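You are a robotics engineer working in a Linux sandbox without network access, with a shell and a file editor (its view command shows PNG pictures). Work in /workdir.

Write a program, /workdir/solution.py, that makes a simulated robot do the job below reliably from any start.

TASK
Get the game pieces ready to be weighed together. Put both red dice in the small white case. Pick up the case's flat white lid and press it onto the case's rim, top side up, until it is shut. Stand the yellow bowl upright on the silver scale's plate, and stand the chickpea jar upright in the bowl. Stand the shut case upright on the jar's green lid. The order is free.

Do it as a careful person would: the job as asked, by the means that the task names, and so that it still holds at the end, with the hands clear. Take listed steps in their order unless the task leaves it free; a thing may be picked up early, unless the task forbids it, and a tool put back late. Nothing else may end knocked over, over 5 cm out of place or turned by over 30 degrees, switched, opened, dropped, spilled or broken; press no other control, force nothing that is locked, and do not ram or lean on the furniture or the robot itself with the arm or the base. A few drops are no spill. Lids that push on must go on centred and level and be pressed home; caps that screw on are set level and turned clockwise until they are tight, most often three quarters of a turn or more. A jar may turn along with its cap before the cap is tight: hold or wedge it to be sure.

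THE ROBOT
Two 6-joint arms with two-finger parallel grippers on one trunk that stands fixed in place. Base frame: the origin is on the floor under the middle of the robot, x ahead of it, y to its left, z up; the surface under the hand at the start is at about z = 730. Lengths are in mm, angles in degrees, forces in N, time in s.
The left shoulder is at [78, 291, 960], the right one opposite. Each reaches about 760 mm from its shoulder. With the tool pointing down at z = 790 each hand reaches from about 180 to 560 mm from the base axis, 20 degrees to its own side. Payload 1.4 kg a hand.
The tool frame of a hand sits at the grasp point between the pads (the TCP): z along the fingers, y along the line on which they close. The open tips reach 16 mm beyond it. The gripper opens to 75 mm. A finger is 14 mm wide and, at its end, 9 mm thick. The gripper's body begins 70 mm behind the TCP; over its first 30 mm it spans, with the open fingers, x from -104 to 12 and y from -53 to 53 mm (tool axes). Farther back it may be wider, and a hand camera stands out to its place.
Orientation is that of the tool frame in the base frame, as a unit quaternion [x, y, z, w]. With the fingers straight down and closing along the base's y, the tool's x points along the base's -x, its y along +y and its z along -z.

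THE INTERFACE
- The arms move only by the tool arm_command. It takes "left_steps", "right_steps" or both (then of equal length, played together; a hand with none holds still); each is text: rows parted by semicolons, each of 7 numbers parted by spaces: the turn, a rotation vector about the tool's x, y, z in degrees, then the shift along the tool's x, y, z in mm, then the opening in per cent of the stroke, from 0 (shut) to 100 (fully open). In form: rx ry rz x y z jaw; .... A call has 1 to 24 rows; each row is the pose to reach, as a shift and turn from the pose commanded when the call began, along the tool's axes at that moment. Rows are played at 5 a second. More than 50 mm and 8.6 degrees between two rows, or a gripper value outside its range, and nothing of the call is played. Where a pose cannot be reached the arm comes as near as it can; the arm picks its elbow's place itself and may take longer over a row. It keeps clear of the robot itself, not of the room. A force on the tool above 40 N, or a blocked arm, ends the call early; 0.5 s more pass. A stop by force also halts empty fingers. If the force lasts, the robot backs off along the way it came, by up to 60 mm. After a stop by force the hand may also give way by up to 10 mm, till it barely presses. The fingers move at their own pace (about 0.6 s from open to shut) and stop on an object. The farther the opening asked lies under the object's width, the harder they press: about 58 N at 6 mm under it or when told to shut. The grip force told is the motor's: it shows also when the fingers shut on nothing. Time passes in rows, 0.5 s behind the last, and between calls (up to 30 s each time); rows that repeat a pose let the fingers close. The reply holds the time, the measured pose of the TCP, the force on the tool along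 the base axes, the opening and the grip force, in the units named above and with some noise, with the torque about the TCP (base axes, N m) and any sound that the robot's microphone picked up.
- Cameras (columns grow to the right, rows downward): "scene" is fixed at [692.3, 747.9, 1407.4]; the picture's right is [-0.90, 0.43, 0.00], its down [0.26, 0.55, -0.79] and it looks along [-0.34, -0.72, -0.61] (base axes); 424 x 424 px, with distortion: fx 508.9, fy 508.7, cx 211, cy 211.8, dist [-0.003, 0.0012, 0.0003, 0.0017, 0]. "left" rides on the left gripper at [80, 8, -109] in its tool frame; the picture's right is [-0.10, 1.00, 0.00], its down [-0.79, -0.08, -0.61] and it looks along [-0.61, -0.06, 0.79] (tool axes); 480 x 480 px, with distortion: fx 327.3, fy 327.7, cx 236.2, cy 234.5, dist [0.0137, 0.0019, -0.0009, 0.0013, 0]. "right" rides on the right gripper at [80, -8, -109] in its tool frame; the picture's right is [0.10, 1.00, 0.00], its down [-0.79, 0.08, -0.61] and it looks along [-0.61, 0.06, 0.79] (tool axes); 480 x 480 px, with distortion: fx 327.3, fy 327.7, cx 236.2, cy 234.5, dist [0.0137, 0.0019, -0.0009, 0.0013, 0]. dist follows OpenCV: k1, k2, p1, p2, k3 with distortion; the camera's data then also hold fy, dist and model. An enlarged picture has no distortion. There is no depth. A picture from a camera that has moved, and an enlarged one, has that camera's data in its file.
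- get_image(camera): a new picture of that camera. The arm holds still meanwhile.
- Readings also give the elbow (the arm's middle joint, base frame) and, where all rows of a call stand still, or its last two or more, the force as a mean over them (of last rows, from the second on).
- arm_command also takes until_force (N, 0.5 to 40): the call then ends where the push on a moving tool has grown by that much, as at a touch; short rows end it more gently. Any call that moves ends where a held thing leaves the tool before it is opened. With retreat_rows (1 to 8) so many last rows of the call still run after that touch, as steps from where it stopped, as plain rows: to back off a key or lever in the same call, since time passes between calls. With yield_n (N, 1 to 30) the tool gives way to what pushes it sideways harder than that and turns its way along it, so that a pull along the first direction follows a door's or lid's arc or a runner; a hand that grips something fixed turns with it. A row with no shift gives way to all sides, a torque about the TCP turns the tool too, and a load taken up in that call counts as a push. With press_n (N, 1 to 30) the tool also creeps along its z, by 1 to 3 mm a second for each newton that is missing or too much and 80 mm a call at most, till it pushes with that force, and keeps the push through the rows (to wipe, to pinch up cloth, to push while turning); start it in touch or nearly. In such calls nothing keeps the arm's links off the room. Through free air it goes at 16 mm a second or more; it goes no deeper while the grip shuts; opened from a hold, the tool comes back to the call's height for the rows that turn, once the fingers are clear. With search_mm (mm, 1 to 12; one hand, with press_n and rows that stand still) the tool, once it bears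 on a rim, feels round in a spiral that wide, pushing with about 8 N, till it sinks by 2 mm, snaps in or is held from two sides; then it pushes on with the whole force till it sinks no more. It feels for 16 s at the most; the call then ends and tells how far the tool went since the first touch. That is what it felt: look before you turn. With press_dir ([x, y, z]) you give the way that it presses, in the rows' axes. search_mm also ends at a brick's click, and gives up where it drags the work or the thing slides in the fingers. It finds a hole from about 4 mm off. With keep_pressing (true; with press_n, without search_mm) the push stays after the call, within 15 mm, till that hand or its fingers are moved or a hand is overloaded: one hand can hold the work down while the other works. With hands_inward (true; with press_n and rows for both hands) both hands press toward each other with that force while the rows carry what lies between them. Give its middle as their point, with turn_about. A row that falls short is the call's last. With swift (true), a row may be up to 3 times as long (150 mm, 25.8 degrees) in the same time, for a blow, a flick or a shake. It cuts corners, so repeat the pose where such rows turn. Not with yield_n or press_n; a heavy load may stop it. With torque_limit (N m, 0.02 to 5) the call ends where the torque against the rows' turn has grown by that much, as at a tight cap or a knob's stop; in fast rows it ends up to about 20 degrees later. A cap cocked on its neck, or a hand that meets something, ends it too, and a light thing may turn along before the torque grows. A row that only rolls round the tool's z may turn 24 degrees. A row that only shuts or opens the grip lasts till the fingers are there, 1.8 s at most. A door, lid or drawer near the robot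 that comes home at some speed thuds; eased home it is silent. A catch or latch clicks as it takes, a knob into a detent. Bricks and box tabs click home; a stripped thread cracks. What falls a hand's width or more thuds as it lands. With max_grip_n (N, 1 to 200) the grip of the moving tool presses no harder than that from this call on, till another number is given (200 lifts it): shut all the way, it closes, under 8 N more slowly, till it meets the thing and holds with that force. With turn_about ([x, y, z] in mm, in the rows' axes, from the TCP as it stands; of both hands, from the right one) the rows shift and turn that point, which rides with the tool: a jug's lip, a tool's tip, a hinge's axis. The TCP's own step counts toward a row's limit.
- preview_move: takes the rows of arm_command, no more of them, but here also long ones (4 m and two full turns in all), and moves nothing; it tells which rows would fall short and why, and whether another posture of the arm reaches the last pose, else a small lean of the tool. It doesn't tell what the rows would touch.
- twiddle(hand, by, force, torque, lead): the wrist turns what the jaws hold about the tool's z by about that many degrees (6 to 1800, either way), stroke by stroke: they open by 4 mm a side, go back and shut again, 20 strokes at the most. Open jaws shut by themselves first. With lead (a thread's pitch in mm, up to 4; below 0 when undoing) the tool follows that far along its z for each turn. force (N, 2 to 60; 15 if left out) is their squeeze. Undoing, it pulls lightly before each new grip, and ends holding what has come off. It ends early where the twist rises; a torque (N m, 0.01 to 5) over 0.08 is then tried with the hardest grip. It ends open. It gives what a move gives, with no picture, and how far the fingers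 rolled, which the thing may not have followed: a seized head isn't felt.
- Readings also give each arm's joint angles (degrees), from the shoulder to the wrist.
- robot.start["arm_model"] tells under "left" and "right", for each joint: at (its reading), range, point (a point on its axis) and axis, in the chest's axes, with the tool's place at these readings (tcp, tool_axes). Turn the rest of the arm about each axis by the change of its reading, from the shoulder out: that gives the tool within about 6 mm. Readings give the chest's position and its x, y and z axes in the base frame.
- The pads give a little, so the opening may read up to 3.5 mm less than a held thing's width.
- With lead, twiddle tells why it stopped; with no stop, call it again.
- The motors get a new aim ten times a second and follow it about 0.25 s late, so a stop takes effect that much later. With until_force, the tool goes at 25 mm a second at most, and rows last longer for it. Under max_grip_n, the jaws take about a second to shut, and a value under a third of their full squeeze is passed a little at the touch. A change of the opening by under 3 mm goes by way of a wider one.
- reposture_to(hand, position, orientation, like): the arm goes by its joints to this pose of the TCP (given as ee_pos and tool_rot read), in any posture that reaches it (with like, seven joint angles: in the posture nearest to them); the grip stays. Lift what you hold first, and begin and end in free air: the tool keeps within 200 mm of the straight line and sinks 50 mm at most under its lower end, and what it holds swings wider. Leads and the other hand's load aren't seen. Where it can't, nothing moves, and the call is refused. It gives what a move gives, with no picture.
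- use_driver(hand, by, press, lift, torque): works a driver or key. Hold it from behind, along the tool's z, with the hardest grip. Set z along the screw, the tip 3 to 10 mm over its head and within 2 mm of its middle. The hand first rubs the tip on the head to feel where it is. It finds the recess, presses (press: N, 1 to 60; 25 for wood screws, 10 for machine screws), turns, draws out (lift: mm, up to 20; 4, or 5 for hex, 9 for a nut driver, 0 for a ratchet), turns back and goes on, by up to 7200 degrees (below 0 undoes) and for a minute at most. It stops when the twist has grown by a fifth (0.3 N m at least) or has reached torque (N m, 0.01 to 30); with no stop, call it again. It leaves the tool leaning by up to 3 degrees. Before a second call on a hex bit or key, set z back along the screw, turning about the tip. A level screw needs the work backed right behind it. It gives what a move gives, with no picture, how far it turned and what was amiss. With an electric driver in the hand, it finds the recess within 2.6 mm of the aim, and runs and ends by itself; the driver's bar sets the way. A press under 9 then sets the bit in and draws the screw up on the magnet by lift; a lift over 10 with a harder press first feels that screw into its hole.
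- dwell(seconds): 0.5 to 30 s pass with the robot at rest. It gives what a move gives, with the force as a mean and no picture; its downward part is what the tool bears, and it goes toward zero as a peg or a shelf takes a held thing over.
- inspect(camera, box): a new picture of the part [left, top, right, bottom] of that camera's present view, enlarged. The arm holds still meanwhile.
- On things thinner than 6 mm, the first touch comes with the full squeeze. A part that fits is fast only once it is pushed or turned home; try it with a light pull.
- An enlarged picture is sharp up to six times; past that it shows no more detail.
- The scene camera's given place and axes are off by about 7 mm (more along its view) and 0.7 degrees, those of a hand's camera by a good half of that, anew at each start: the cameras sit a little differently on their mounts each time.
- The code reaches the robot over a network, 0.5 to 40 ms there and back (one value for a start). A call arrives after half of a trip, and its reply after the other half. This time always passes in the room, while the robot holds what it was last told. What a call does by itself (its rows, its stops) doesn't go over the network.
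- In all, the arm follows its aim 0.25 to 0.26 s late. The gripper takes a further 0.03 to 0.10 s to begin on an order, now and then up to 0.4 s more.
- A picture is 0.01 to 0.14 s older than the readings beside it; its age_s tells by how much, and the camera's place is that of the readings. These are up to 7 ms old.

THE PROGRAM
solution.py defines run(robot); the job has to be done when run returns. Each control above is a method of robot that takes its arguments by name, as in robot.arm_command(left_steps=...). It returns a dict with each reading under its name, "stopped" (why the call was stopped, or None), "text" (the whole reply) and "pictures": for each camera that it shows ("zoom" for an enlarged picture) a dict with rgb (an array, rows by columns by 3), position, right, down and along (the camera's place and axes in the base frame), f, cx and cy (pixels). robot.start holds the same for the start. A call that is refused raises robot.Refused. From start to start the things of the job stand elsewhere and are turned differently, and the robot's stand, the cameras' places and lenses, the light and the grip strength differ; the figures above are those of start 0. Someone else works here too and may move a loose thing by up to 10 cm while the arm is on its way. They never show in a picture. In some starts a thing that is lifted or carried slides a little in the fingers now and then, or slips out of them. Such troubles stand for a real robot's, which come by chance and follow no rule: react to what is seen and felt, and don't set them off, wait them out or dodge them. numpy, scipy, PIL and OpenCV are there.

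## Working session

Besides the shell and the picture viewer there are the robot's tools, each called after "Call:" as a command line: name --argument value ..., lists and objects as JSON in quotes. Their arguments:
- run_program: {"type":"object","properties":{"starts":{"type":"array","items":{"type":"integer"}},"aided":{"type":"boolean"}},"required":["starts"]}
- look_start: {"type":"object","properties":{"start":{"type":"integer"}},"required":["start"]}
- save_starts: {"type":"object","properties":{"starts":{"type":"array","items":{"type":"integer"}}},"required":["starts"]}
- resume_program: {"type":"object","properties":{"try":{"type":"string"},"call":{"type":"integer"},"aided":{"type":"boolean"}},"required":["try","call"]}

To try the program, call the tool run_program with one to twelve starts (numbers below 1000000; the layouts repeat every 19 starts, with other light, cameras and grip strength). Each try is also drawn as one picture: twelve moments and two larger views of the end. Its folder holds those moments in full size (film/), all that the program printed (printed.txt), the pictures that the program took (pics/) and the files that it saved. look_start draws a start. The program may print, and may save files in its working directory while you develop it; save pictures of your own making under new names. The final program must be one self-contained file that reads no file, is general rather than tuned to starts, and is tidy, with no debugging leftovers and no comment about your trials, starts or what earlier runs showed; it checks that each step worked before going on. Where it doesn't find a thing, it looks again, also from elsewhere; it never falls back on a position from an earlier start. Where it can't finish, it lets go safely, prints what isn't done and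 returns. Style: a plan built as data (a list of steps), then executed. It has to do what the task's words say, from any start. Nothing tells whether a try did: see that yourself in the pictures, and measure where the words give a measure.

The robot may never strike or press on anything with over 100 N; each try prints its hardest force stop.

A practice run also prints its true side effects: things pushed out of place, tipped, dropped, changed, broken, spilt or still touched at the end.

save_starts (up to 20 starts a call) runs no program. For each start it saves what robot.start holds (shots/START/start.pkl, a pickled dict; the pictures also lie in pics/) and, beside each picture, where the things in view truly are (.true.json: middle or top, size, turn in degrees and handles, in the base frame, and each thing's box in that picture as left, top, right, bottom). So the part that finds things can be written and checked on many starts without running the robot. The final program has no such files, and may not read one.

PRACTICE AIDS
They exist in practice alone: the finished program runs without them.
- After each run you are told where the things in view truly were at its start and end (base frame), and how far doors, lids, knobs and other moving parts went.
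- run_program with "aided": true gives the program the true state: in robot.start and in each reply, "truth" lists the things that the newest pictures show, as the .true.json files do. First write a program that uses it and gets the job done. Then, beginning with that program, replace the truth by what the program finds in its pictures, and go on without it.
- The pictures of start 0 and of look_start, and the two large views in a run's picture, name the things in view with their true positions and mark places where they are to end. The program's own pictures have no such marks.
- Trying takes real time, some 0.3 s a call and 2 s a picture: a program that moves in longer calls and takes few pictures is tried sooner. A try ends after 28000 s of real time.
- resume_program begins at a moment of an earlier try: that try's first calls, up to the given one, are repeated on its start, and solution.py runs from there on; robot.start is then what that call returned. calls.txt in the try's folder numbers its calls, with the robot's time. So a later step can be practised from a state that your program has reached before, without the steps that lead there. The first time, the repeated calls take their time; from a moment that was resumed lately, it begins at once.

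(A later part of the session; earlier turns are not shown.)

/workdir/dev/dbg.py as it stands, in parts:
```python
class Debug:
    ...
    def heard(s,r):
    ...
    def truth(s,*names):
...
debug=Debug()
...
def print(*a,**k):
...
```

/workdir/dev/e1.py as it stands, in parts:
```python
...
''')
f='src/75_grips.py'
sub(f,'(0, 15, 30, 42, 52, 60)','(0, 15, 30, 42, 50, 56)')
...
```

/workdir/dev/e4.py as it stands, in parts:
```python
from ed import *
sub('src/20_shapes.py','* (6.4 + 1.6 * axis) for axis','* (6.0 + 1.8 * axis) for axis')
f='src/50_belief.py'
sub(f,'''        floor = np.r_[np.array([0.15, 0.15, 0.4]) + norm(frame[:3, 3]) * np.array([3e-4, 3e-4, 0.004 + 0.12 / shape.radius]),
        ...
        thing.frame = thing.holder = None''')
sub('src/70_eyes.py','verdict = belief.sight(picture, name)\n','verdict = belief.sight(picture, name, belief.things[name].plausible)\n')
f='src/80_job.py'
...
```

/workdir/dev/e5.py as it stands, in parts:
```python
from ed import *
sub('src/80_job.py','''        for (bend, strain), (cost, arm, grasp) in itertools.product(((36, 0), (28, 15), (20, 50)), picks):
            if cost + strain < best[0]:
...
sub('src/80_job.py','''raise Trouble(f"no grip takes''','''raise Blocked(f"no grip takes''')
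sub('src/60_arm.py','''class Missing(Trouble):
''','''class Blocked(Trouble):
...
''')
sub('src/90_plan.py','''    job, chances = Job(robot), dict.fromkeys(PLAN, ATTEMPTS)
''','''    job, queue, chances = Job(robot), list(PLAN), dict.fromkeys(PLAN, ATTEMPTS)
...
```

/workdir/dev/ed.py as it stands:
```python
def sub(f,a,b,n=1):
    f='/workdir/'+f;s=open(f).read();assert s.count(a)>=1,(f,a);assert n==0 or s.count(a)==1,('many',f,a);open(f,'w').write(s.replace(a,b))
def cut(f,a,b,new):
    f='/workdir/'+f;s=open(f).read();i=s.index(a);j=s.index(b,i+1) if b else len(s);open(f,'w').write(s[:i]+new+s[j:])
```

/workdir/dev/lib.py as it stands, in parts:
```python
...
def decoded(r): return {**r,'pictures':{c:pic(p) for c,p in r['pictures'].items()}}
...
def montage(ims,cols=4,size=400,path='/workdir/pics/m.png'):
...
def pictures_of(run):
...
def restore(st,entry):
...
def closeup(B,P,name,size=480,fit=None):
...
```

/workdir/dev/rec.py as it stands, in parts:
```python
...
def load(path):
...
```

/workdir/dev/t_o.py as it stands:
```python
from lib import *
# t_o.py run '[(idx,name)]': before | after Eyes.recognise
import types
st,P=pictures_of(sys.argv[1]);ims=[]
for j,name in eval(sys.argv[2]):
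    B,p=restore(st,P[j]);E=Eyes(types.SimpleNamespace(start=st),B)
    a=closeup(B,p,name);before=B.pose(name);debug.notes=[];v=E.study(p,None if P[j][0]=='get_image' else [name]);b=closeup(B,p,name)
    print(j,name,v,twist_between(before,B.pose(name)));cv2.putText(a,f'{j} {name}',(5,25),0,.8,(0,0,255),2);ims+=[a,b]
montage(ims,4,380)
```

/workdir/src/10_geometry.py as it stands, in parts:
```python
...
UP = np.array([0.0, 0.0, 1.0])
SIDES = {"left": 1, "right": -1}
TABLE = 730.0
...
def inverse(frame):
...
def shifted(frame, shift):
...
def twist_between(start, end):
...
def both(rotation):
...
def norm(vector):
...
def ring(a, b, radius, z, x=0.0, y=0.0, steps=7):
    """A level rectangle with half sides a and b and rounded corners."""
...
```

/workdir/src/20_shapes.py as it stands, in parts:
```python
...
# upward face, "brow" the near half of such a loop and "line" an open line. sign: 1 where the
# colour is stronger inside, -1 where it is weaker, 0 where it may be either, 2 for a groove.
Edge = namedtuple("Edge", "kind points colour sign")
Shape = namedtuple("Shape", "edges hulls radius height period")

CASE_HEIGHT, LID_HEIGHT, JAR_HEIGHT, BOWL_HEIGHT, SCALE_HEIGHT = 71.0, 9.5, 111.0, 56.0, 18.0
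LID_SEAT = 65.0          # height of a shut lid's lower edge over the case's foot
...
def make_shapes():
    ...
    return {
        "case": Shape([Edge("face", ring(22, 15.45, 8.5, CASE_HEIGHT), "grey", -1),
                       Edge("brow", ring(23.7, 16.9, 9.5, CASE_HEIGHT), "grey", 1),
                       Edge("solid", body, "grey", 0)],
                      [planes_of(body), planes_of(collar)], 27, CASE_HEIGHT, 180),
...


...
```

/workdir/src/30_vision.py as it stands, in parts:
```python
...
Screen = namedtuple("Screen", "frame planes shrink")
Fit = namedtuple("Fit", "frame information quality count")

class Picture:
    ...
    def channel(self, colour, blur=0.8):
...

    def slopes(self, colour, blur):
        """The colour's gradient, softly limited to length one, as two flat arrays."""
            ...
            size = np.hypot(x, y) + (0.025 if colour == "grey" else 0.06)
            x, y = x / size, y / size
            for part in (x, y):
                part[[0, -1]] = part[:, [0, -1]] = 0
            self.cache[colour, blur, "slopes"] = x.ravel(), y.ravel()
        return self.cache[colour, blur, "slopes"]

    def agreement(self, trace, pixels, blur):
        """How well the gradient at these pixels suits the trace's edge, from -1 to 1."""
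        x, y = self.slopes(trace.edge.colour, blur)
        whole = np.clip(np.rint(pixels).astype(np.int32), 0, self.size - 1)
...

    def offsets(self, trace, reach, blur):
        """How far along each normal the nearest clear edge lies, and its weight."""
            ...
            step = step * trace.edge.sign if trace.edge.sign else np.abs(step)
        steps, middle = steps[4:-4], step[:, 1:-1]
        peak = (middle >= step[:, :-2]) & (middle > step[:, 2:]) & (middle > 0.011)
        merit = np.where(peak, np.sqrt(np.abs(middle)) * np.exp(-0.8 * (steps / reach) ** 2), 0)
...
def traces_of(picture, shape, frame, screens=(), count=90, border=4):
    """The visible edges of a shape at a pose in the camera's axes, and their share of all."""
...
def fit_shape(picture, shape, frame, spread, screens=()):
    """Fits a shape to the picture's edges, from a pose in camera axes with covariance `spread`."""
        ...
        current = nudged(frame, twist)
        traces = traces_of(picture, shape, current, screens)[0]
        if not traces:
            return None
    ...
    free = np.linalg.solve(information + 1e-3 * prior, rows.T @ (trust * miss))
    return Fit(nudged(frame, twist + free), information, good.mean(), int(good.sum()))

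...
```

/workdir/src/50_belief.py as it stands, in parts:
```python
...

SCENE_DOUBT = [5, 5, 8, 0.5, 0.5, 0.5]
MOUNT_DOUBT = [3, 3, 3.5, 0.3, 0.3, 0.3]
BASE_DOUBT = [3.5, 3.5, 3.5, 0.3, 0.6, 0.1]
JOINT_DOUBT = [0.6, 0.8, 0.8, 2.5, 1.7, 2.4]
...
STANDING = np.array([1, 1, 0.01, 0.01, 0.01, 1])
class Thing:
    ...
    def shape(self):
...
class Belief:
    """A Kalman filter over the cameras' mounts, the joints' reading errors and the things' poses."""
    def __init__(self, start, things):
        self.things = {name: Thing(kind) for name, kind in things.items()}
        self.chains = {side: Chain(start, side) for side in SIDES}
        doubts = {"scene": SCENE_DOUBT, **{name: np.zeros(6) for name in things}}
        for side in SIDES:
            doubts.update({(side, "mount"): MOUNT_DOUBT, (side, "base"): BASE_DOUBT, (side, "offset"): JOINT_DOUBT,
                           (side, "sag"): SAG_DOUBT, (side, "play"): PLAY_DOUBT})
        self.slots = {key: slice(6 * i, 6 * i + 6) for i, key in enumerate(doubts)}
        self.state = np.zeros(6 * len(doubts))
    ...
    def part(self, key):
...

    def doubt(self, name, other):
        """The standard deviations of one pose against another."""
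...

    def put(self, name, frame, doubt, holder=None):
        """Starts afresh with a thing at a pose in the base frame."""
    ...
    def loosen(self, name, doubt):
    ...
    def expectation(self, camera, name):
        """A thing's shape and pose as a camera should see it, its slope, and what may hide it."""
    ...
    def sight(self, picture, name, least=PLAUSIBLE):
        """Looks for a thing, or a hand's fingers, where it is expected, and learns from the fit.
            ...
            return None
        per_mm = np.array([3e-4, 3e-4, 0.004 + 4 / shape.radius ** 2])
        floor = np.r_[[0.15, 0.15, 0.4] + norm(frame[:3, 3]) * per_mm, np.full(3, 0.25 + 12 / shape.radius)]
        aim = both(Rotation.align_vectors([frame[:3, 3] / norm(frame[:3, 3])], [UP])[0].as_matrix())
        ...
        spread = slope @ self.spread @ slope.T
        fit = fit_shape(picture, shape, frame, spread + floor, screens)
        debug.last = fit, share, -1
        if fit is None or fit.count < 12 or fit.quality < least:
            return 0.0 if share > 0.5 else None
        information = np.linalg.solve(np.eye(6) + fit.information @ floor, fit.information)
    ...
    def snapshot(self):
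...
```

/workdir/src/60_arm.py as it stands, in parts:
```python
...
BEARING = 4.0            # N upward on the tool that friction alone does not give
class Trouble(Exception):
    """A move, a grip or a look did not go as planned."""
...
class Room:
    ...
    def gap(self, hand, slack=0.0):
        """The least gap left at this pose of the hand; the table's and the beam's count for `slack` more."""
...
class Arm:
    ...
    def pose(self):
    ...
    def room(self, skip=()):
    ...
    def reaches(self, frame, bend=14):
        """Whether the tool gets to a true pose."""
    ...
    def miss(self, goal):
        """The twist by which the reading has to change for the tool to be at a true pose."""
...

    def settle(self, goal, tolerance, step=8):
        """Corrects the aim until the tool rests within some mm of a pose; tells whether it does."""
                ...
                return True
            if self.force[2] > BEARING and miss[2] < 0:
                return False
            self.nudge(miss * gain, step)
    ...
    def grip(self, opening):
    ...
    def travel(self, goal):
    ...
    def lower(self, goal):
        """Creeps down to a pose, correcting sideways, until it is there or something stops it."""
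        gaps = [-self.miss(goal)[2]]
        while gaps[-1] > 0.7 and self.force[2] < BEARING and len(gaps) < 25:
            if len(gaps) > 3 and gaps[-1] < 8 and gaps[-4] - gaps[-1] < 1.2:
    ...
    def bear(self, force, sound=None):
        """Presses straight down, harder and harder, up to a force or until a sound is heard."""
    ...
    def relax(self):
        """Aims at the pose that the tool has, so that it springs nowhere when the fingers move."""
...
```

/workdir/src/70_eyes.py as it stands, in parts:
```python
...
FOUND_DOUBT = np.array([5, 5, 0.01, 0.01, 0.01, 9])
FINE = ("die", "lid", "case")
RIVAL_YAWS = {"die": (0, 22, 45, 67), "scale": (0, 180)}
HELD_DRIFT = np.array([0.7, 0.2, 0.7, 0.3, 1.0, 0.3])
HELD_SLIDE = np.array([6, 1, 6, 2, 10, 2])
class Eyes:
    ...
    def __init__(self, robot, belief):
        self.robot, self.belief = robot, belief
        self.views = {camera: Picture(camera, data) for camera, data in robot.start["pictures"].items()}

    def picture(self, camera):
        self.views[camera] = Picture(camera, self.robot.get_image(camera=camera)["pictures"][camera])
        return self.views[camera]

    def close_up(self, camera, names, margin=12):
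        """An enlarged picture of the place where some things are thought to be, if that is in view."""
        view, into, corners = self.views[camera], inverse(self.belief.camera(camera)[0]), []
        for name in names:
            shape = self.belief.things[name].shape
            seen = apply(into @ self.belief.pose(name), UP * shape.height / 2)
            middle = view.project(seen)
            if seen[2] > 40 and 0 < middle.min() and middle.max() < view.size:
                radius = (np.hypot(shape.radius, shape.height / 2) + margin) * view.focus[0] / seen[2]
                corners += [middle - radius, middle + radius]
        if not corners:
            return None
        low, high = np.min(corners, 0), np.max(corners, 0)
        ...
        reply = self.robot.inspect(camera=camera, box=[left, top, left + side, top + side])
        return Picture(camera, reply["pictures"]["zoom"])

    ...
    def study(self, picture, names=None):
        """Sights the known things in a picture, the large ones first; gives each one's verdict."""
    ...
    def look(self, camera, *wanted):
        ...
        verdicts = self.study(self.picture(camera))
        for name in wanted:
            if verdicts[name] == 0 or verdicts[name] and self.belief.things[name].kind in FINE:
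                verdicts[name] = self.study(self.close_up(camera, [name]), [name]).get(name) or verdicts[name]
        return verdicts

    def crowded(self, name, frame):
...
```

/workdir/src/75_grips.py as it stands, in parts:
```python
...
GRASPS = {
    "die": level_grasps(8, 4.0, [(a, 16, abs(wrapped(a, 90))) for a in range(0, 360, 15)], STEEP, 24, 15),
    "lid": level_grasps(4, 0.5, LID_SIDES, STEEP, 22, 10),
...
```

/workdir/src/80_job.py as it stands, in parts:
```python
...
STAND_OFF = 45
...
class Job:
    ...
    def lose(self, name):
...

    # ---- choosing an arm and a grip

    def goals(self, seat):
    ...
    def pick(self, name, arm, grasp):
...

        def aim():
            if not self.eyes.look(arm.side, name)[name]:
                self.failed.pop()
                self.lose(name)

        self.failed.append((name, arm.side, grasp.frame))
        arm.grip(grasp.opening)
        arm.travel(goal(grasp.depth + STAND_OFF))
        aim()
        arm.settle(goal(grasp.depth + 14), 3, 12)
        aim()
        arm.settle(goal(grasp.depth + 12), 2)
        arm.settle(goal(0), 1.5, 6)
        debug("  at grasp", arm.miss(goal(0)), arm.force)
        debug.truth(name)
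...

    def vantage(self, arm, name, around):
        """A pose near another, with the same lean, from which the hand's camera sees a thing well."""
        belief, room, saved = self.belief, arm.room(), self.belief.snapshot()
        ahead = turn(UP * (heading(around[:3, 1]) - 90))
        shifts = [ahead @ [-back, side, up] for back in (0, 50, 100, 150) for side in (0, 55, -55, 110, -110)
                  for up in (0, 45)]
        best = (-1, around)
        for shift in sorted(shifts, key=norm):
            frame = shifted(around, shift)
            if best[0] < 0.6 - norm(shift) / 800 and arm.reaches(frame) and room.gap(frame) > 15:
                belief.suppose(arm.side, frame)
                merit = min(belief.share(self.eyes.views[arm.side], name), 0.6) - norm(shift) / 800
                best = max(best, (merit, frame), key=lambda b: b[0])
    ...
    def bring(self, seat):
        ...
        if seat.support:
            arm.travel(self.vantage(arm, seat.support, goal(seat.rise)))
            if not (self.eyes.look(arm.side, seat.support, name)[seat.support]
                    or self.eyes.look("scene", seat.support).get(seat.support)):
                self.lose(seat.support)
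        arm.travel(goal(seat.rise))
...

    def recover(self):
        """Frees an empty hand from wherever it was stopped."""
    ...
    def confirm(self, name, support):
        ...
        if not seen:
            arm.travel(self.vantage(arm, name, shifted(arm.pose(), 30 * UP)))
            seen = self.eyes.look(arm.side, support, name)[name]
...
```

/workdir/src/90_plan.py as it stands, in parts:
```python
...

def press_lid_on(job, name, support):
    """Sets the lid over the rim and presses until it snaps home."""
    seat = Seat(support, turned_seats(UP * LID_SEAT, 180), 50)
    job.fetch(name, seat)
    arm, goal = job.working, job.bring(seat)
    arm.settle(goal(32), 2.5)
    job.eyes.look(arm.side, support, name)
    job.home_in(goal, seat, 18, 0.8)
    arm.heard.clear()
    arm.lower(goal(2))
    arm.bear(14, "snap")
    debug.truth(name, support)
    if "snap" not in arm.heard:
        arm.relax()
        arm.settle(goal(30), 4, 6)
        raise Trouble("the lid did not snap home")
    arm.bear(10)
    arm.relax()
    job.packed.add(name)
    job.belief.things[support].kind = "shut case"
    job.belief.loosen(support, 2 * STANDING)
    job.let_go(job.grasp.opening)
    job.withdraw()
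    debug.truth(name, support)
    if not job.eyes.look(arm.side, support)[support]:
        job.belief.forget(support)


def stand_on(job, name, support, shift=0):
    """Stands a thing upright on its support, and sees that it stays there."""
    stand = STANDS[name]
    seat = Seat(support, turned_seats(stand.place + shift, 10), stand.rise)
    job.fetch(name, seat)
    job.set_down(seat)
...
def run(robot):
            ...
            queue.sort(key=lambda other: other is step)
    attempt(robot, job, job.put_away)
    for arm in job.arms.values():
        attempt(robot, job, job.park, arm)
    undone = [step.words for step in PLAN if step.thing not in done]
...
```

```bash
cd /workdir/dev; cat > e6.py <<'EOF'
from ed import *
# 1 mount prior and multi-start
f='src/50_belief.py'
sub(f,'''SCENE_DOUBT = [5, 5, 8, 0.5, 0.5, 0.5]
MOUNT_DOUBT = [3, 3, 3.5, 0.3, 0.3, 0.3]
''','''SCENE_DOUBT = [4.5, 4.5, 9, 0.5, 0.5, 0.5]          # both in the camera's axes
MOUNT_DOUBT = [2.5, 2.5, 5.5, 0.3, 0.3, 0.3]
''')
sub(f,'''                       for side in SIDES}

    def read(''','''                       for side in SIDES}
        for side, mount in self.mounts.items():
            slot, axes = self.slots[side, "mount"], both(mount[:3, :3])
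            self.spread[slot, slot] = axes @ self.spread[slot, slot] @ axes.T

    def read(''')
sub(f,'''        fit = fit_shape(picture, shape, frame, spread + floor, screens)
        debug.last = fit, share, -1
        if fit is None or fit.count < 12 or fit.quality < least:
''','''        fits = [fit_shape(picture, shape, shifted(frame, UP * depth), spread + floor, screens)
                for depth in ((0, -6, 6, -12, 12) if name in SIDES else (0,))]
        fit = max(filter(None, fits), key=lambda fit: fit.quality, default=None)
        debug.last = fit, share, -1
        if fit is None or fit.count < 12 or fit.quality * min(1, fit.share / (0.7 * share)) < least:
''')
cut(f,'''    def doubt(self, name, other):''','''    def put(''','')
# 2 contrast
f='src/20_shapes.py'
sub(f,'''either, 2 for a groove.
Edge = namedtuple("Edge", "kind points colour sign")''','''either, 2 for a groove.
# contrast: how many times stronger than the faintest edges it is sure to be.
Edge = namedtuple("Edge", "kind points colour sign contrast", defaults=[1])''')
sub(f,'''Shape([Edge("face", ring(22, 15.45, 8.5, CASE_HEIGHT), "grey", -1),
                       Edge("brow", ring(23.7, 16.9, 9.5, CASE_HEIGHT), "grey", 1),
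                       Edge("solid", body, "grey", 0)],''','''Shape([Edge("face", ring(22, 15.45, 8.5, CASE_HEIGHT), "grey", -1, 5), Edge("solid", body, "grey", 0)],''')
f='src/30_vision.py'
sub(f,'"frame information quality count")','"frame information quality count share")')
cut(f,'''    def slopes(self''','''            x, y = x / size''','''    def slopes(self, colour, contrast, blur):
        """The colour's gradient, softly limited to length one, as two flat arrays."""
        if (colour, contrast, blur) not in self.cache:
            image = self.channel(colour, blur)
            x, y = (cv2.Sobel(image, cv2.CV_32F, a, 1 - a) * (blur / 4) for a in (1, 0))
            size = np.hypot(x, y) + contrast * (0.025 if colour == "grey" else 0.06)
''')
sub(f,'''self.cache[colour, blur, "slopes"]''','''self.cache[colour, contrast, blur]''',0)
sub(f,'self.slopes(trace.edge.colour, blur)','self.slopes(trace.edge.colour, trace.edge.contrast, blur)')
sub(f,'''        steps, middle = steps[4:-4], step[:, 1:-1]
''','''        step = step / trace.edge.contrast
        steps, middle = steps[4:-4], step[:, 1:-1]
''')
sub(f,'''        traces = traces_of(picture, shape, current, screens)[0]
        if not traces:''','''        traces, share = traces_of(picture, shape, current, screens)
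        if not traces:''')
sub(f,'good.mean(), int(good.sum()))','good.mean(), int(good.sum()), share)')
EOF
cp -r ../src /tmp/src_e5; python3 e6.py; cat > t_mount2.py <<'EOF'
from lib import *
S={}
for s in range(19):S[s]=pickle.load(open(f'/workdir/shots/{s}/start.pkl','rb'))
for d in glob.glob('/workdir/runs/01[89]_*'):
    with open(d+'/log.pkl','rb') as f:S[int(d.split('start')[1])]=decoded(pickle.load(f)[2])
for s in sorted(S):
  st=S[s];row=[]
  for side in SIDES:
    B=Belief(st,{});p=Picture(side,st['pictures'][side]);q=B.sight(p,side);m=B.part((side,'mount'));c=B.mounts[side][:3,:3].T@m[:3]
    row.append(f"{side[0]} {q or 0:.2f} cam {c.round(1)}")
  print(s,' | '.join(row))
EOF
python3 t_mount2.py; cat t_creep.py t_edge2.py mk_set.py
```

```text
0 l 0.99 cam [ 3.2  2.3 -2.1] | r 1.00 cam [-0.8 -1.2  0.1]
1 l 0.98 cam [-0.6  1.6  2. ] | r 0.98 cam [-1.7 -1.4  2.6]
2 l 0.99 cam [ 0.9  2.2 -1.5] | r 0.86 cam [ 3.6 -2.8 -2.8]
3 l 0.98 cam [-2.4 -3.9 10.5] | r 0.99 cam [-2.3  2.4 -2.4]
4 l 0.99 cam [1.5 1.9 6.3] | r 0.97 cam [ 4.3  0.2 -2.1]
5 l 0.98 cam [0.3 3.2 2.6] | r 0.99 cam [-1.1  1.4 -3.7]
6 l 0.84 cam [-1.7  3.4 -0.6] | r 1.00 cam [0.2 1.6 6.9]
7 l 0.98 cam [2.9 1.6 2.7] | r 0.99 cam [-0.8 -0.7 -2.7]
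8 l 0.95 cam [-1.4 -1.9 -7.5] | r 0.99 cam [-0.1  0.7  1.4]
9 l 0.98 cam [ 3.1  0.7 -3.5] | r 0.93 cam [-1.1 -3.5 -3.5]
10 l 0.97 cam [-0.8  0.3  1.1] | r 0.99 cam [-0.1  1.1  0.8]
11 l 0.99 cam [1.4 1.2 2.1] | r 0.98 cam [-0.2 -1.2 -8.2]
12 l 0.99 cam [ 0.2  2.9 -4.8] | r 0.97 cam [0.4 0.1 4.9]
13 l 0.99 cam [ 2.1  0.1 -3.3] | r 0.98 cam [-1.1  1.4  9.4]
14 l 0.86 cam [-1.6 -0.2 -1.8] | r 0.98 cam [-2.8  0.2  8. ]
15 l 0.99 cam [ 3.2  0.1 -0.9] | r 0.99 cam [-2.5 -1.8  4.2]
16 l 0.99 cam [-3.3  3.2  2.6] | r 0.97 cam [2.5 3.  8.5]
17 l 0.98 cam [-1.2 -2.2  7. ] | r 0.99 cam [-5.2 -0.2  0.7]
18 l 0.89 cam [ 5.3 -0.1 -2.9] | r 0.99 cam [-0.5  0.8  3.1]
20 l 0.98 cam [ 1.3  3.9 -1.7] | r 0.98 cam [-2.9 -0.5  6.7]
21 l 0.94 cam [ 3.2 -3.1  4.6] | r 0.98 cam [ 1.4  0.  14.7]
22 l 0.99 cam [ 2.3  3.3 -0.3] | r 0.78 cam [-0.2 -0.2  6.4]
24 l 0.99 cam [3.3 0.8 2.8] | r 0.98 cam [-0.7  0.9  4.3]
27 l 0.99 cam [ 0.8 -0.1 -1.9] | r 0.97 cam [ 0.7 -1.2  0.9]
30 l 0.99 cam [-0.5  4.4  6.4] | r 0.98 cam [0.6 1.6 3.4]
31 l 0.99 cam [  3.2   2.3 -11. ] | r 0.99 cam [ 1.2  0.2 -3.4]
32 l 0.88 cam [ 0.4 -1.7  1.6] | r 0.98 cam [-1.7  0.9 -7.4]
33 l 0.91 cam [-0.7  2.5 -1.7] | r 0.99 cam [ 0.6  1.9 -0.7]
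34 l 0.98 cam [ 2.3 -0.4  3.4] | r 1.00 cam [3.  1.6 2.8]
35 l 0.98 cam [-0.4  3.9  6.5] | r 0.96 cam [-3.4 -0.1  1.8]
36 l 0.99 cam [-0.5 -0.1  3.3] | r 0.98 cam [4.2 3.6 3.1]
from lib import *
E=[];F=[]
for d in sorted(glob.glob('/workdir/runs/'+sys.argv[1])):
    L=load(d);st=decoded(L[0][2]);B=Belief(st,{});prev=None;last={}
    for name,k,r,_ in L[1:]:
        if name=='arm_command':prev=None
        if name in('get_image','inspect') and k['camera'] in SIDES:
            s=k['camera'];p=list(r['pictures'].values())[0];g=pose(Rotation.from_matrix(np.column_stack([p['right'],p['down'],p['along']])).as_matrix(),p['position'])
            h=g@inverse(B.mounts[s]);rd=r['belief']['readings'][s]
            if prev is None:t=twist_between(rd,h);E.append(np.r_[rd[:3,:3].T@t[:3],norm(t[:3])])
            elif prev[0]==s:F.append(norm(twist_between(prev[1],h)[:3]))
            prev=s,h
E=np.array(E);print(len(E),E.mean(0),E.std(0),np.percentile(E[:,3],[50,90,99]),'between pictures',np.percentile(F,[50,90,99,100]));print(p['right'].tolist(),p['position'].tolist(),st['pictures']['left']['right'].tolist())
from lib import *
import collections,time
R=collections.defaultdict(list);t0=time.time();name,kind=sys.argv[1:3];N=collections.Counter()
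for f in sorted(glob.glob('/tmp/set_*.pkl')):
    st,P=pickle.load(open(f,'rb'))
    for j,e in enumerate(P):
        b=e[2]['belief'];th=b['things'][name]
        key=(bool(th[2]),e[1]['camera']=='scene',e[0][0])
        if th[0]!=kind or th[1] is None or j<10 or N[f,key]>=3:continue
        B,p=restore(st,e);sh,fr,sl,sc=B.expectation(p.camera,name)
        if traces_of(p,sh,fr,sc,30)[1]<.6:continue
        N[f,key]+=1
        fits=[fit_shape(p,sh,shifted(fr,np.array(d,float)),np.diag([1.5,1.5,3,1,2,1])**2,sc) for d in ((0,0,0),(0,3,0),(0,-3,0))]
        fit=max(filter(None,fits),key=lambda f:f.quality,default=None)
        if not fit or fit.quality<.45:continue
        zoom=p.focus[0]/fit.frame[2,3]
        for t in traces_of(p,sh,fit.frame,sc)[0]:
            k=[i for i,x in enumerate(sh.edges) if x is t.edge][0];o,w=p.offsets(t,max(2,.8*zoom),.8);c=.03*w/(1-w);good=(w>0)&(abs(o)<.55*max(2,.8*zoom))
            R[key+(k,)].append((good.mean(),np.median(c*good),np.median(o[good])/zoom if good.any() else 0,zoom,len(o),fit.quality))
print(name,kind)
for k in sorted(R):
    a=np.array(R[k]);print('held'*k[0],'scene'*k[1],*k[2:],len(a),'good',np.percentile(a[:,0],[10,50]),'contrast',np.percentile(a[:,1],[10,50,90]).round(3).tolist(),'off',np.median(a[:,2]).round(2),'zoom',np.median(a[:,3]).round(1),'n',np.median(a[:,4]),'q',np.median(a[:,5]).round(2))
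from lib import *
# collect (run, idx) pictures with their logged beliefs into one pickle per run for quick reuse
import os
for d in sorted(glob.glob('/workdir/runs/01[58]_start*')):
    run=os.path.basename(d);st,P=pictures_of(run)
    pickle.dump((st,P),open(f'/tmp/set_{run}.pkl','wb'))
```

```bash
cd /workdir/dev; python3 t_o.py 018_start35 "[(47,'case'),(58,'case'),(73,'case'),(77,'case'),(84,'case'),(85,'case')]"; python3 t_edge2.py case case; python3 t_creep.py '018_start2*'
```

```text
47 case {'scale': None, 'bowl': None, 'jar': None, 'lid': np.float64(0.7205882352941176), 'case': np.float64(0.7625)} [ 0.05 -0.09  0.   -0.   -0.    0.04]
58 case {'scale': None, 'bowl': None, 'jar': None, 'lid': np.float64(0.7352941176470589), 'case': np.float64(0.7926829268292683)} [ 0.02  0.2   0.   -0.   -0.01 -0.11]
73 case {'case': np.float64(0.72)} [-0.25 -0.12 -0.    0.   -0.01  0.11]
77 case {'case': np.float64(0.7906976744186046)} [ 1.91 -0.9   0.    0.01 -0.    0.48]
84 case {'case': np.float64(0.75)} [ 0.12 -0.71 -0.    0.02  0.02  0.33]
85 case {'case': np.float64(0.7222222222222222)} [ 0.16 -0.56 -0.    0.01  0.01  0.1 ]
case case
  g 0 71 good [0.77 0.95] contrast [0.049, 0.071, 0.089] off 0.01 zoom 1.4 n 70.0 q 0.87
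  g 1 71 good [0.65 0.77] contrast [0.07, 0.104, 0.179] off 0.03 zoom 1.4 n 38.0 q 0.87
  i 0 72 good [0.84 0.97] contrast [0.032, 0.053, 0.065] off 0.0 zoom 3.8 n 71.0 q 0.93
  i 1 72 good [0.75 0.86] contrast [0.078, 0.127, 0.186] off 0.02 zoom 3.8 n 37.5 q 0.93
 scene g 0 64 good [0.89 1.  ] contrast [0.06, 0.082, 0.101] off 0.0 zoom 0.5 n 21.0 q 0.85
 scene g 1 64 good [0.7  0.84] contrast [0.058, 0.105, 0.135] off 0.19 zoom 0.5 n 27.0 q 0.85
 scene i 0 51 good [0.8  0.92] contrast [0.061, 0.086, 0.105] off 0.02 zoom 2.8 n 56.0 q 0.84
 scene i 1 51 good [0.68 0.79] contrast [0.061, 0.087, 0.146] off 0.01 zoom 2.8 n 60.0 q 0.84
215 [ 0.19 -0.01  0.08  0.69] [0.55 0.39 0.39 0.4 ] [0.61 1.29 1.7 ] between pictures [0.01 0.15 0.62 1.44]
[0.2685, 0.9618, -0.0534] [351.1, -465.0, 1086.2] [0.1045, 0.9945, -0.0062]
```

View /workdir/pics/m.png

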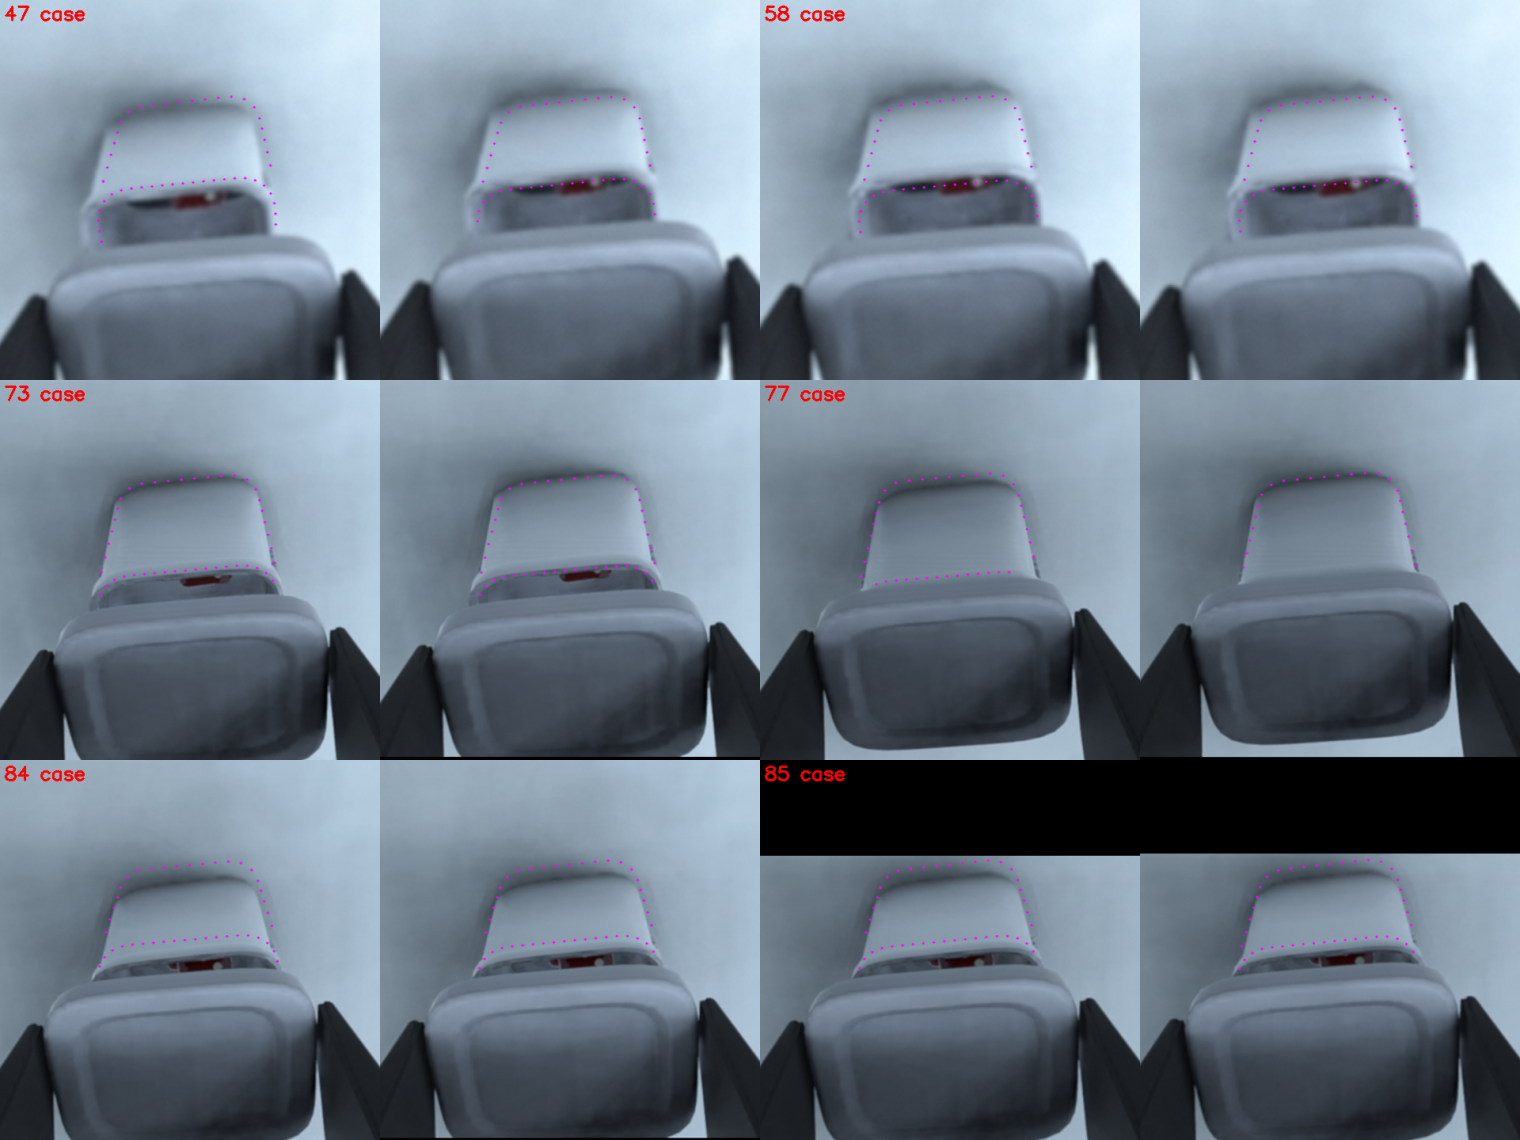

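```bash
cd /workdir/dev; cat > t_o4.py <<'EOF'
from lib import *
# t_o4.py run '[(idx,name)]': raw fit with per-edge goodness
import types
st,P=pictures_of(sys.argv[1]);ims=[]
for j,name in eval(sys.argv[2]):
    B,p=restore(st,P[j]);sh,fr,sl,sc=B.expectation(p.camera,name);B.loosen(name,.25*STANDING);sp=sl@B.spread@sl.T
    v=B.sight(p,name);fit=debug.last[0];print(j,name,v,debug.last[1:],'sd',np.sqrt(np.diag(sp)),'fit',twist_between(fr,fit.frame),round(fit.quality,2),fit.count,round(fit.share,2))
    zoom=p.focus[0]/fit.frame[2,3]
    for t in traces_of(p,sh,fit.frame,sc)[0]:
        o,w=p.offsets(t,max(2,.8*zoom),.8);print('    ',t.edge.kind,len(o),round(((w>0)&(abs(o)<.55*max(2,.8*zoom))).mean(),2),np.median(w).round(2))
    a=closeup(B,p,name,560,fit.frame);cv2.putText(a,f'{j} {name}',(5,25),0,.8,(0,0,255),2);ims+=[a]
montage(ims,3,520)
EOF
python3 t_o4.py 018_start35 "[(47,'case'),(58,'case'),(73,'case'),(77,'case'),(84,'case'),(85,'case')]"
```

```text
47 case 0.775 (np.float64(0.6590909090909091), np.float64(1.903598261334298)) sd [3.84 4.64 3.13 0.76 0.82 0.9 ] fit [-1.45  4.91 -0.12 -1.38  0.21 -0.02] 0.78 62 0.62
     face 40 0.85 0.68
     solid 40 0.75 0.76
58 case 0.7926829268292683 (np.float64(0.6363636363636364), np.float64(1.557676033188595)) sd [3.13 4.21 2.79 0.72 0.65 0.71] fit [ 0.47  0.07 -1.14 -0.88  0.1   0.5 ] 0.79 65 0.63
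     face 42 0.93 0.72
     solid 40 0.75 0.76
73 case 0.72 (np.float64(0.5909090909090909), np.float64(2.0710973565799)) sd [1.55 2.42 2.03 0.52 0.58 0.67] fit [ 0.38  1.5   0.91 -0.77  0.89  0.21] 0.72 54 0.57
     face 34 0.85 0.49
     solid 41 0.71 0.71
77 case 0.0 (np.float64(0.5227272727272727), -1) sd [0.46 0.63 1.43 0.26 0.46 0.52] fit [ 0.03  1.02 -2.34  2.57  0.69 -1.17] 0.56 24 0.32
     solid 43 0.63 0.64
84 case 0.75 (np.float64(0.5714285714285714), np.float64(18.671045132801034)) sd [0.44 0.77 1.81 0.25 0.45 0.58] fit [-0.8   0.53  2.51  2.19  0.4  -1.14] 0.75 54 0.55
     face 31 0.87 0.56
     solid 41 0.66 0.6
85 case 0.7222222222222222 (np.float64(0.5813953488372093), np.float64(9.473184163416763)) sd [0.38 0.61 1.52 0.24 0.41 0.51] fit [-0.36  0.35  1.54  1.67  0.1  -0.54] 0.72 52 0.55
     face 31 0.87 0.57
     solid 41 0.66 0.61
```

View /workdir/pics/m.png

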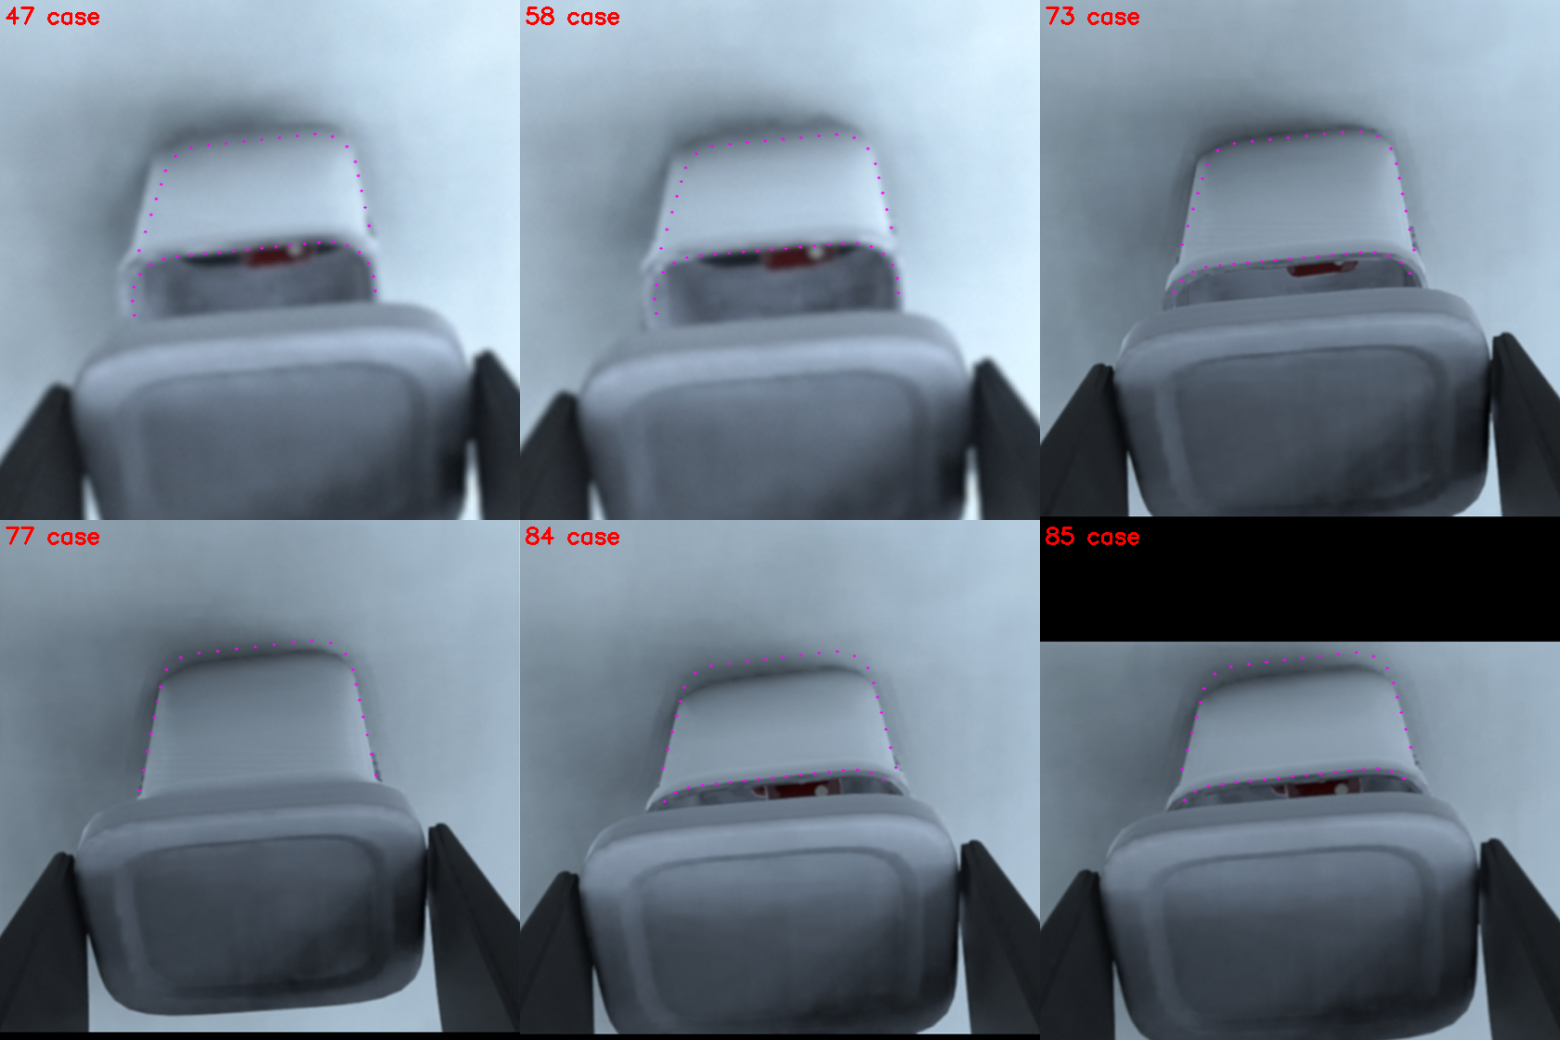

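```bash
cd /workdir/dev; cat > e7.py <<'EOF'
from ed import *
f='src/50_belief.py'
sub(f,'''        per_mm = np.array([3e-4, 3e-4, 0.004 + 4 / shape.radius ** 2])
        floor = np.r_[[0.15, 0.15, 0.4] +''','''        per_mm = np.r_[1e-4 + 0.5 / picture.focus, 0.004 + 4 / shape.radius ** 2]
        floor = np.r_[[0.1, 0.1, 0.4] +''')
f='src/70_eyes.py'
sub(f,'''in robot.start["pictures"].items()}

    def picture(self, camera):
        self.views[camera] = Picture(camera, self.robot.get_image(camera=camera)["pictures"][camera])
        return self.views[camera]

    def close_up(self, camera, names, margin=12):''','''in robot.start["pictures"].items()}
        self.unsure = {side for side in SIDES if not belief.sight(self.views[side], side, FINGERS_SEEN)}

    def develop(self, camera, data):
        """Makes a picture of a reply; a hand camera's place in it is the arm's newest reading."""
        picture = Picture(camera, data)
        if camera in SIDES:
            self.belief.readings[camera] = picture.given @ inverse(self.belief.mounts[camera])
        return picture

    def picture(self, camera):
        """A new picture; a hand's camera whose mount is still unsure is tied to its fingers by it."""
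        picture = self.views[camera] = self.develop(camera, self.robot.get_image(camera=camera)["pictures"][camera])
        if camera in self.unsure and self.belief.sight(picture, camera, FINGERS_SEEN):
            self.unsure.remove(camera)
        return picture

    def close_up(self, camera, names, margin=25):''')
sub(f,'''        return Picture(camera, reply["pictures"]["zoom"])''','''        return self.develop(camera, reply["pictures"]["zoom"])''')
sub(f,'''FINE = ("die", "lid", "case")
''','''FINE = ("die", "lid", "case")
FINGERS_SEEN = 0.7
''')
sub(f,'''        for name in wanted:
            if verdicts[name] == 0 or verdicts[name] and self.belief.things[name].kind in FINE:
                verdicts[name] = self.study(self.close_up(camera, [name]), [name]).get(name) or verdicts[name]
        return verdicts
''','''        closer = [name for name in wanted
                  if verdicts[name] == 0 or verdicts[name] and self.belief.things[name].kind in FINE]
        for name, verdict in self.study(self.close_up(camera, closer), closer).items():
            verdicts[name] = verdict or verdicts[name]
        return verdicts
''')
f='src/60_arm.py'
sub(f,'''            if self.force[2] > BEARING and miss[2] < 0:
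                return False''','''            if miss[2] < 0 and self.borne(-miss[2]):
                return False''')
sub(f,'''    def settle(self''','''    def borne(self, gap):
        """Whether something bears the tool; far above where it should, that takes a clearer force."""
        return self.force[2] > BEARING * (2 if gap > 8 else 1)

    def settle(self''')
sub(f,'''gaps[-1] > 0.7 and self.force[2] < BEARING and''','''gaps[-1] > 0.7 and not self.borne(gaps[-1]) and''')
sub('src/75_grips.py','level_grasps(8, 4.0,','level_grasps(8, 5.5,')
f='src/80_job.py'
sub(f,'''        for side in SIDES:
            self.belief.sight(self.eyes.views[side], side)
''','')
sub(f,'''        def aim():
            if not self.eyes.look(arm.side, name)[name]:
                self.failed.pop()
                self.lose(name)

        self.failed.append((name, arm.side, grasp.frame))
        arm.grip(grasp.opening)
        arm.travel(goal(grasp.depth + STAND_OFF))
        aim()
        arm.settle(goal(grasp.depth + 14), 3, 12)
        aim()
''','''        def aim():
            if self.glance(name) == 0:
                self.failed.pop()
                self.lose(name)

        self.failed.append((name, arm.side, grasp.frame))
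        arm.grip(grasp.opening)
        arm.travel(self.vantage(name, goal(grasp.depth + STAND_OFF), 0.55))
        aim()
        if norm(arm.miss(goal(grasp.depth + STAND_OFF))[:3]) > 35:
            arm.travel(goal(grasp.depth + STAND_OFF))
        arm.settle(goal(grasp.depth + 14), 3, 12)
        aim()
''')
sub(f,'''    # ---- choosing an arm and a grip
''','''    def glance(self, name, *others):
        """The working hand's verdict on a thing; where that is in doubt, the scene camera has a say."""
        verdict = self.eyes.look(self.working.side, name, *others)[name]
        second = None if verdict else self.eyes.look("scene", name).get(name)
        return verdict if second is None else second

    # ---- choosing an arm and a grip
''')
cut(f,'''    def vantage(''','''        ahead = turn''','''    def vantage(self, name, around, enough):
        """A pose near another, with the same lean, from which the hand's camera sees enough of a thing."""
        belief, arm, saved = self.belief, self.working, self.belief.snapshot()
''')
sub(f,'''        best = (-1, around)
        for shift in''','''        best, room = (-1, around), arm.room()
        for shift in''')
sub(f,'''            if best[0] < 0.6 - norm(shift) / 800 and arm.reaches(frame) and room.gap(frame) > 15:''','''            if best[0] < enough - norm(shift) / 800 and (not shift.any() or arm.reaches(frame) and room.gap(frame) > 15):''')
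sub(f,'''name), 0.6) - norm''','''name), enough) - norm''')
sub(f,'''            arm.travel(self.vantage(arm, seat.support, goal(seat.rise)))
            if not (self.eyes.look(arm.side, seat.support, name)[seat.support]
                    or self.eyes.look("scene", seat.support).get(seat.support)):
''','''            enough = 0.95 if belief.things[seat.support].kind in FINE else 0.6
            arm.travel(self.vantage(seat.support, goal(seat.rise), enough))
            if not self.glance(seat.support, name):
''')
sub(f,'''self.vantage(arm, name, shifted(arm.pose(), 30 * UP))''','''self.vantage(name, shifted(arm.pose(), 30 * UP), 0.6)''')
sub(f,'''    def recover(self):''','''    def unload(self):
        """Lowers what could not be put away straight down until it is borne, and lets it go there."""
        arm = self.working
        if arm and arm.load:
            arm.lower(shifted(arm.pose(), UP * (TABLE - self.belief.pose(arm.load)[2, 3])))
            arm.bear(3)
            arm.relax()
            self.let_go(self.grasp.opening)
            self.withdraw()

    def recover(self):''')
f='src/90_plan.py'
cut(f,'''def press_lid_on(''','''    arm.bear(10)''','''def press_lid_on(job, name, support):
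    """Sets the lid over the rim and presses until it snaps home.

    A lid that rests on the rim rocks the case toward the side that it has missed; the next try goes that way.
    """
    seat, bias = Seat(support, turned_seats(UP * LID_SEAT, 180), 50), np.zeros(3)
    job.fetch(name, seat)
    arm, goal = job.working, job.bring(seat)
    arm.heard.clear()
    for _ in range(4):
        arm.settle(goal(32), 2.5, 6)
        if "snap" in arm.heard:
            arm.lower(goal(0))
            break
        job.eyes.look(arm.side, support, name)
        job.home_in(lambda height: shifted(goal(height), bias), seat, 18, 0.8)
        arm.lower(shifted(goal(2), bias))
        arm.bear(14, "snap")
        debug.truth(name, support)
        across = job.belief.pose(support)[:3, 1]
        drift = -arm.miss(shifted(goal(0), bias))[:3] @ across
        debug("   drift", round(drift, 1), bias)
        if "snap" not in arm.heard:
            arm.relax()
        if "snap" in arm.heard:
            break
        bias += 0.7 * across * np.sign(drift) * (abs(drift) > 1.5)
    else:
        arm.settle(goal(32), 2.5, 6)
        if "snap" not in arm.heard:
            raise Trouble("the lid did not snap home")
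        arm.lower(goal(0))
''')
sub(f,'''    attempt(robot, job, job.put_away)
''','''    attempt(robot, job, job.put_away)
    attempt(robot, job, job.unload)
''')
EOF
python3 e7.py; grep -n "drift\|lower\|bear" ../runs/018_start33/debug.txt | head -30; cat t_lid3.py
```

```text
39:   lower 4 [ 1.1  1.  -0.4  0.1 -0.4  0. ] [3.4 1.6 2. ]
65:   lower 5 [ 0.4  0.1  0.6  0.   0.  -0.1] [-0.4  1.   0.8]
79:   bear 2 1.4 [4.7 1.9 6.3] []
96:   lower 7 [-1.  -1.5 -4.  -0.4  0.4 -0. ] [-0.5 -0.7  3.4]
97:   bear 6 3.6 [-0.3  0.2 14.7] []
113:   lower 5 [-1.  -1.5 -4.1 -0.5  0.2  0. ] [2.4 1.1 4.1]
114:   bear 7 4.3 [ 0.9  0.8 15.9] []
139:   lower 1 [ -4.  -13.  -65.9  -2.2   3.1  -1.4] [-5.1 -3.7  8.4]
140:   bear 0 0.0 [-5.1 -3.7  8.4] ['snap']
150:   lower 1 [ -7.1 -12.6 -66.4  -2.2   0.9  -1.1] [-5.1 -3.   8.4]
151:   bear 0 0.0 [-5.1 -3.   8.4] ['snap']
161:   lower 1 [ -7.8 -11.9 -65.9  -2.7   1.4  -0.9] [0.7 1.9 9.1]
162:   bear 0 0.0 [0.7 1.9 9.1] ['snap']
172:   lower 1 [ -8.3 -12.1 -65.6  -2.4   1.3  -0.8] [0.8 2.  9.5]
173:   bear 0 0.0 [0.8 2.  9.5] ['snap']
183:   lower 1 [ -9.  -11.9 -66.   -2.6   1.5  -0.8] [1.1 1.9 9.3]
184:   bear 0 0.0 [1.1 1.9 9.3] ['snap']
194:   lower 1 [-10.6 -12.  -66.5  -2.5   0.4  -0.7] [3.  3.4 9.1]
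195:   bear 0 0.0 [3.  3.4 9.1] ['snap']
205:   lower 1 [-11.3 -12.1 -66.5  -2.4   0.6  -0.5] [1.6 1.6 8.9]
206:   bear 0 0.0 [1.6 1.6 8.9] ['snap']
216:   lower 1 [-13.4 -12.8 -68.1  -2.8   0.9  -0.3] [1.2 1.1 9.3]
217:   bear 0 0.0 [1.2 1.1 9.3] ['snap']
227:   lower 1 [-14.9 -13.3 -67.9  -2.6  -0.4  -0.2] [0.7 1.3 8.6]
228:   bear 0 0.0 [0.7 1.3 8.6] ['snap']
237:   lower 1 [-15.1 -13.5 -68.2  -2.3  -0.1  -0.4] [0.  1.2 8.5]
238:   bear 0 0.0 [0.  1.2 8.5] ['snap']
from lib import *
import types
# the held lid against its seat (case axes), by the belief, call by call after the last look
for run in sys.argv[1:]:
    L=load('/workdir/runs/'+run);st=decoded(L[0][2]);print(run);last=None;rows=[]
    for i,(name,k,r,_) in enumerate(L[1:],1):
        if r['pictures']:
            if len(rows)>5 and min(x[0][2] for x in rows)<7:print('  ',' '.join(f"({p[0]:.1f},{p[1]:.1f},{p[2]:.1f}|{f:.0f}{'S'*s})" for p,f,s in rows if p[2]<22)[:420])
            rows=[];b=r['belief'];last=None
            if b['things']['lid'][2] and b['things']['case'][1] is not None:last=(name,k,r);B=None
        elif last and name=='arm_command':
            if B is None:B,p=restore(st,last);Eyes(types.SimpleNamespace(start=st),B).study(p,['lid']);side=B.things['lid'].holder
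            B.read(r);rows.append(((inverse(B.pose('case'))@B.pose('lid'))[:3,3]-UP*65,r[side+'_ft_force'][2],'snap' in str(r.get('heard'))))
```

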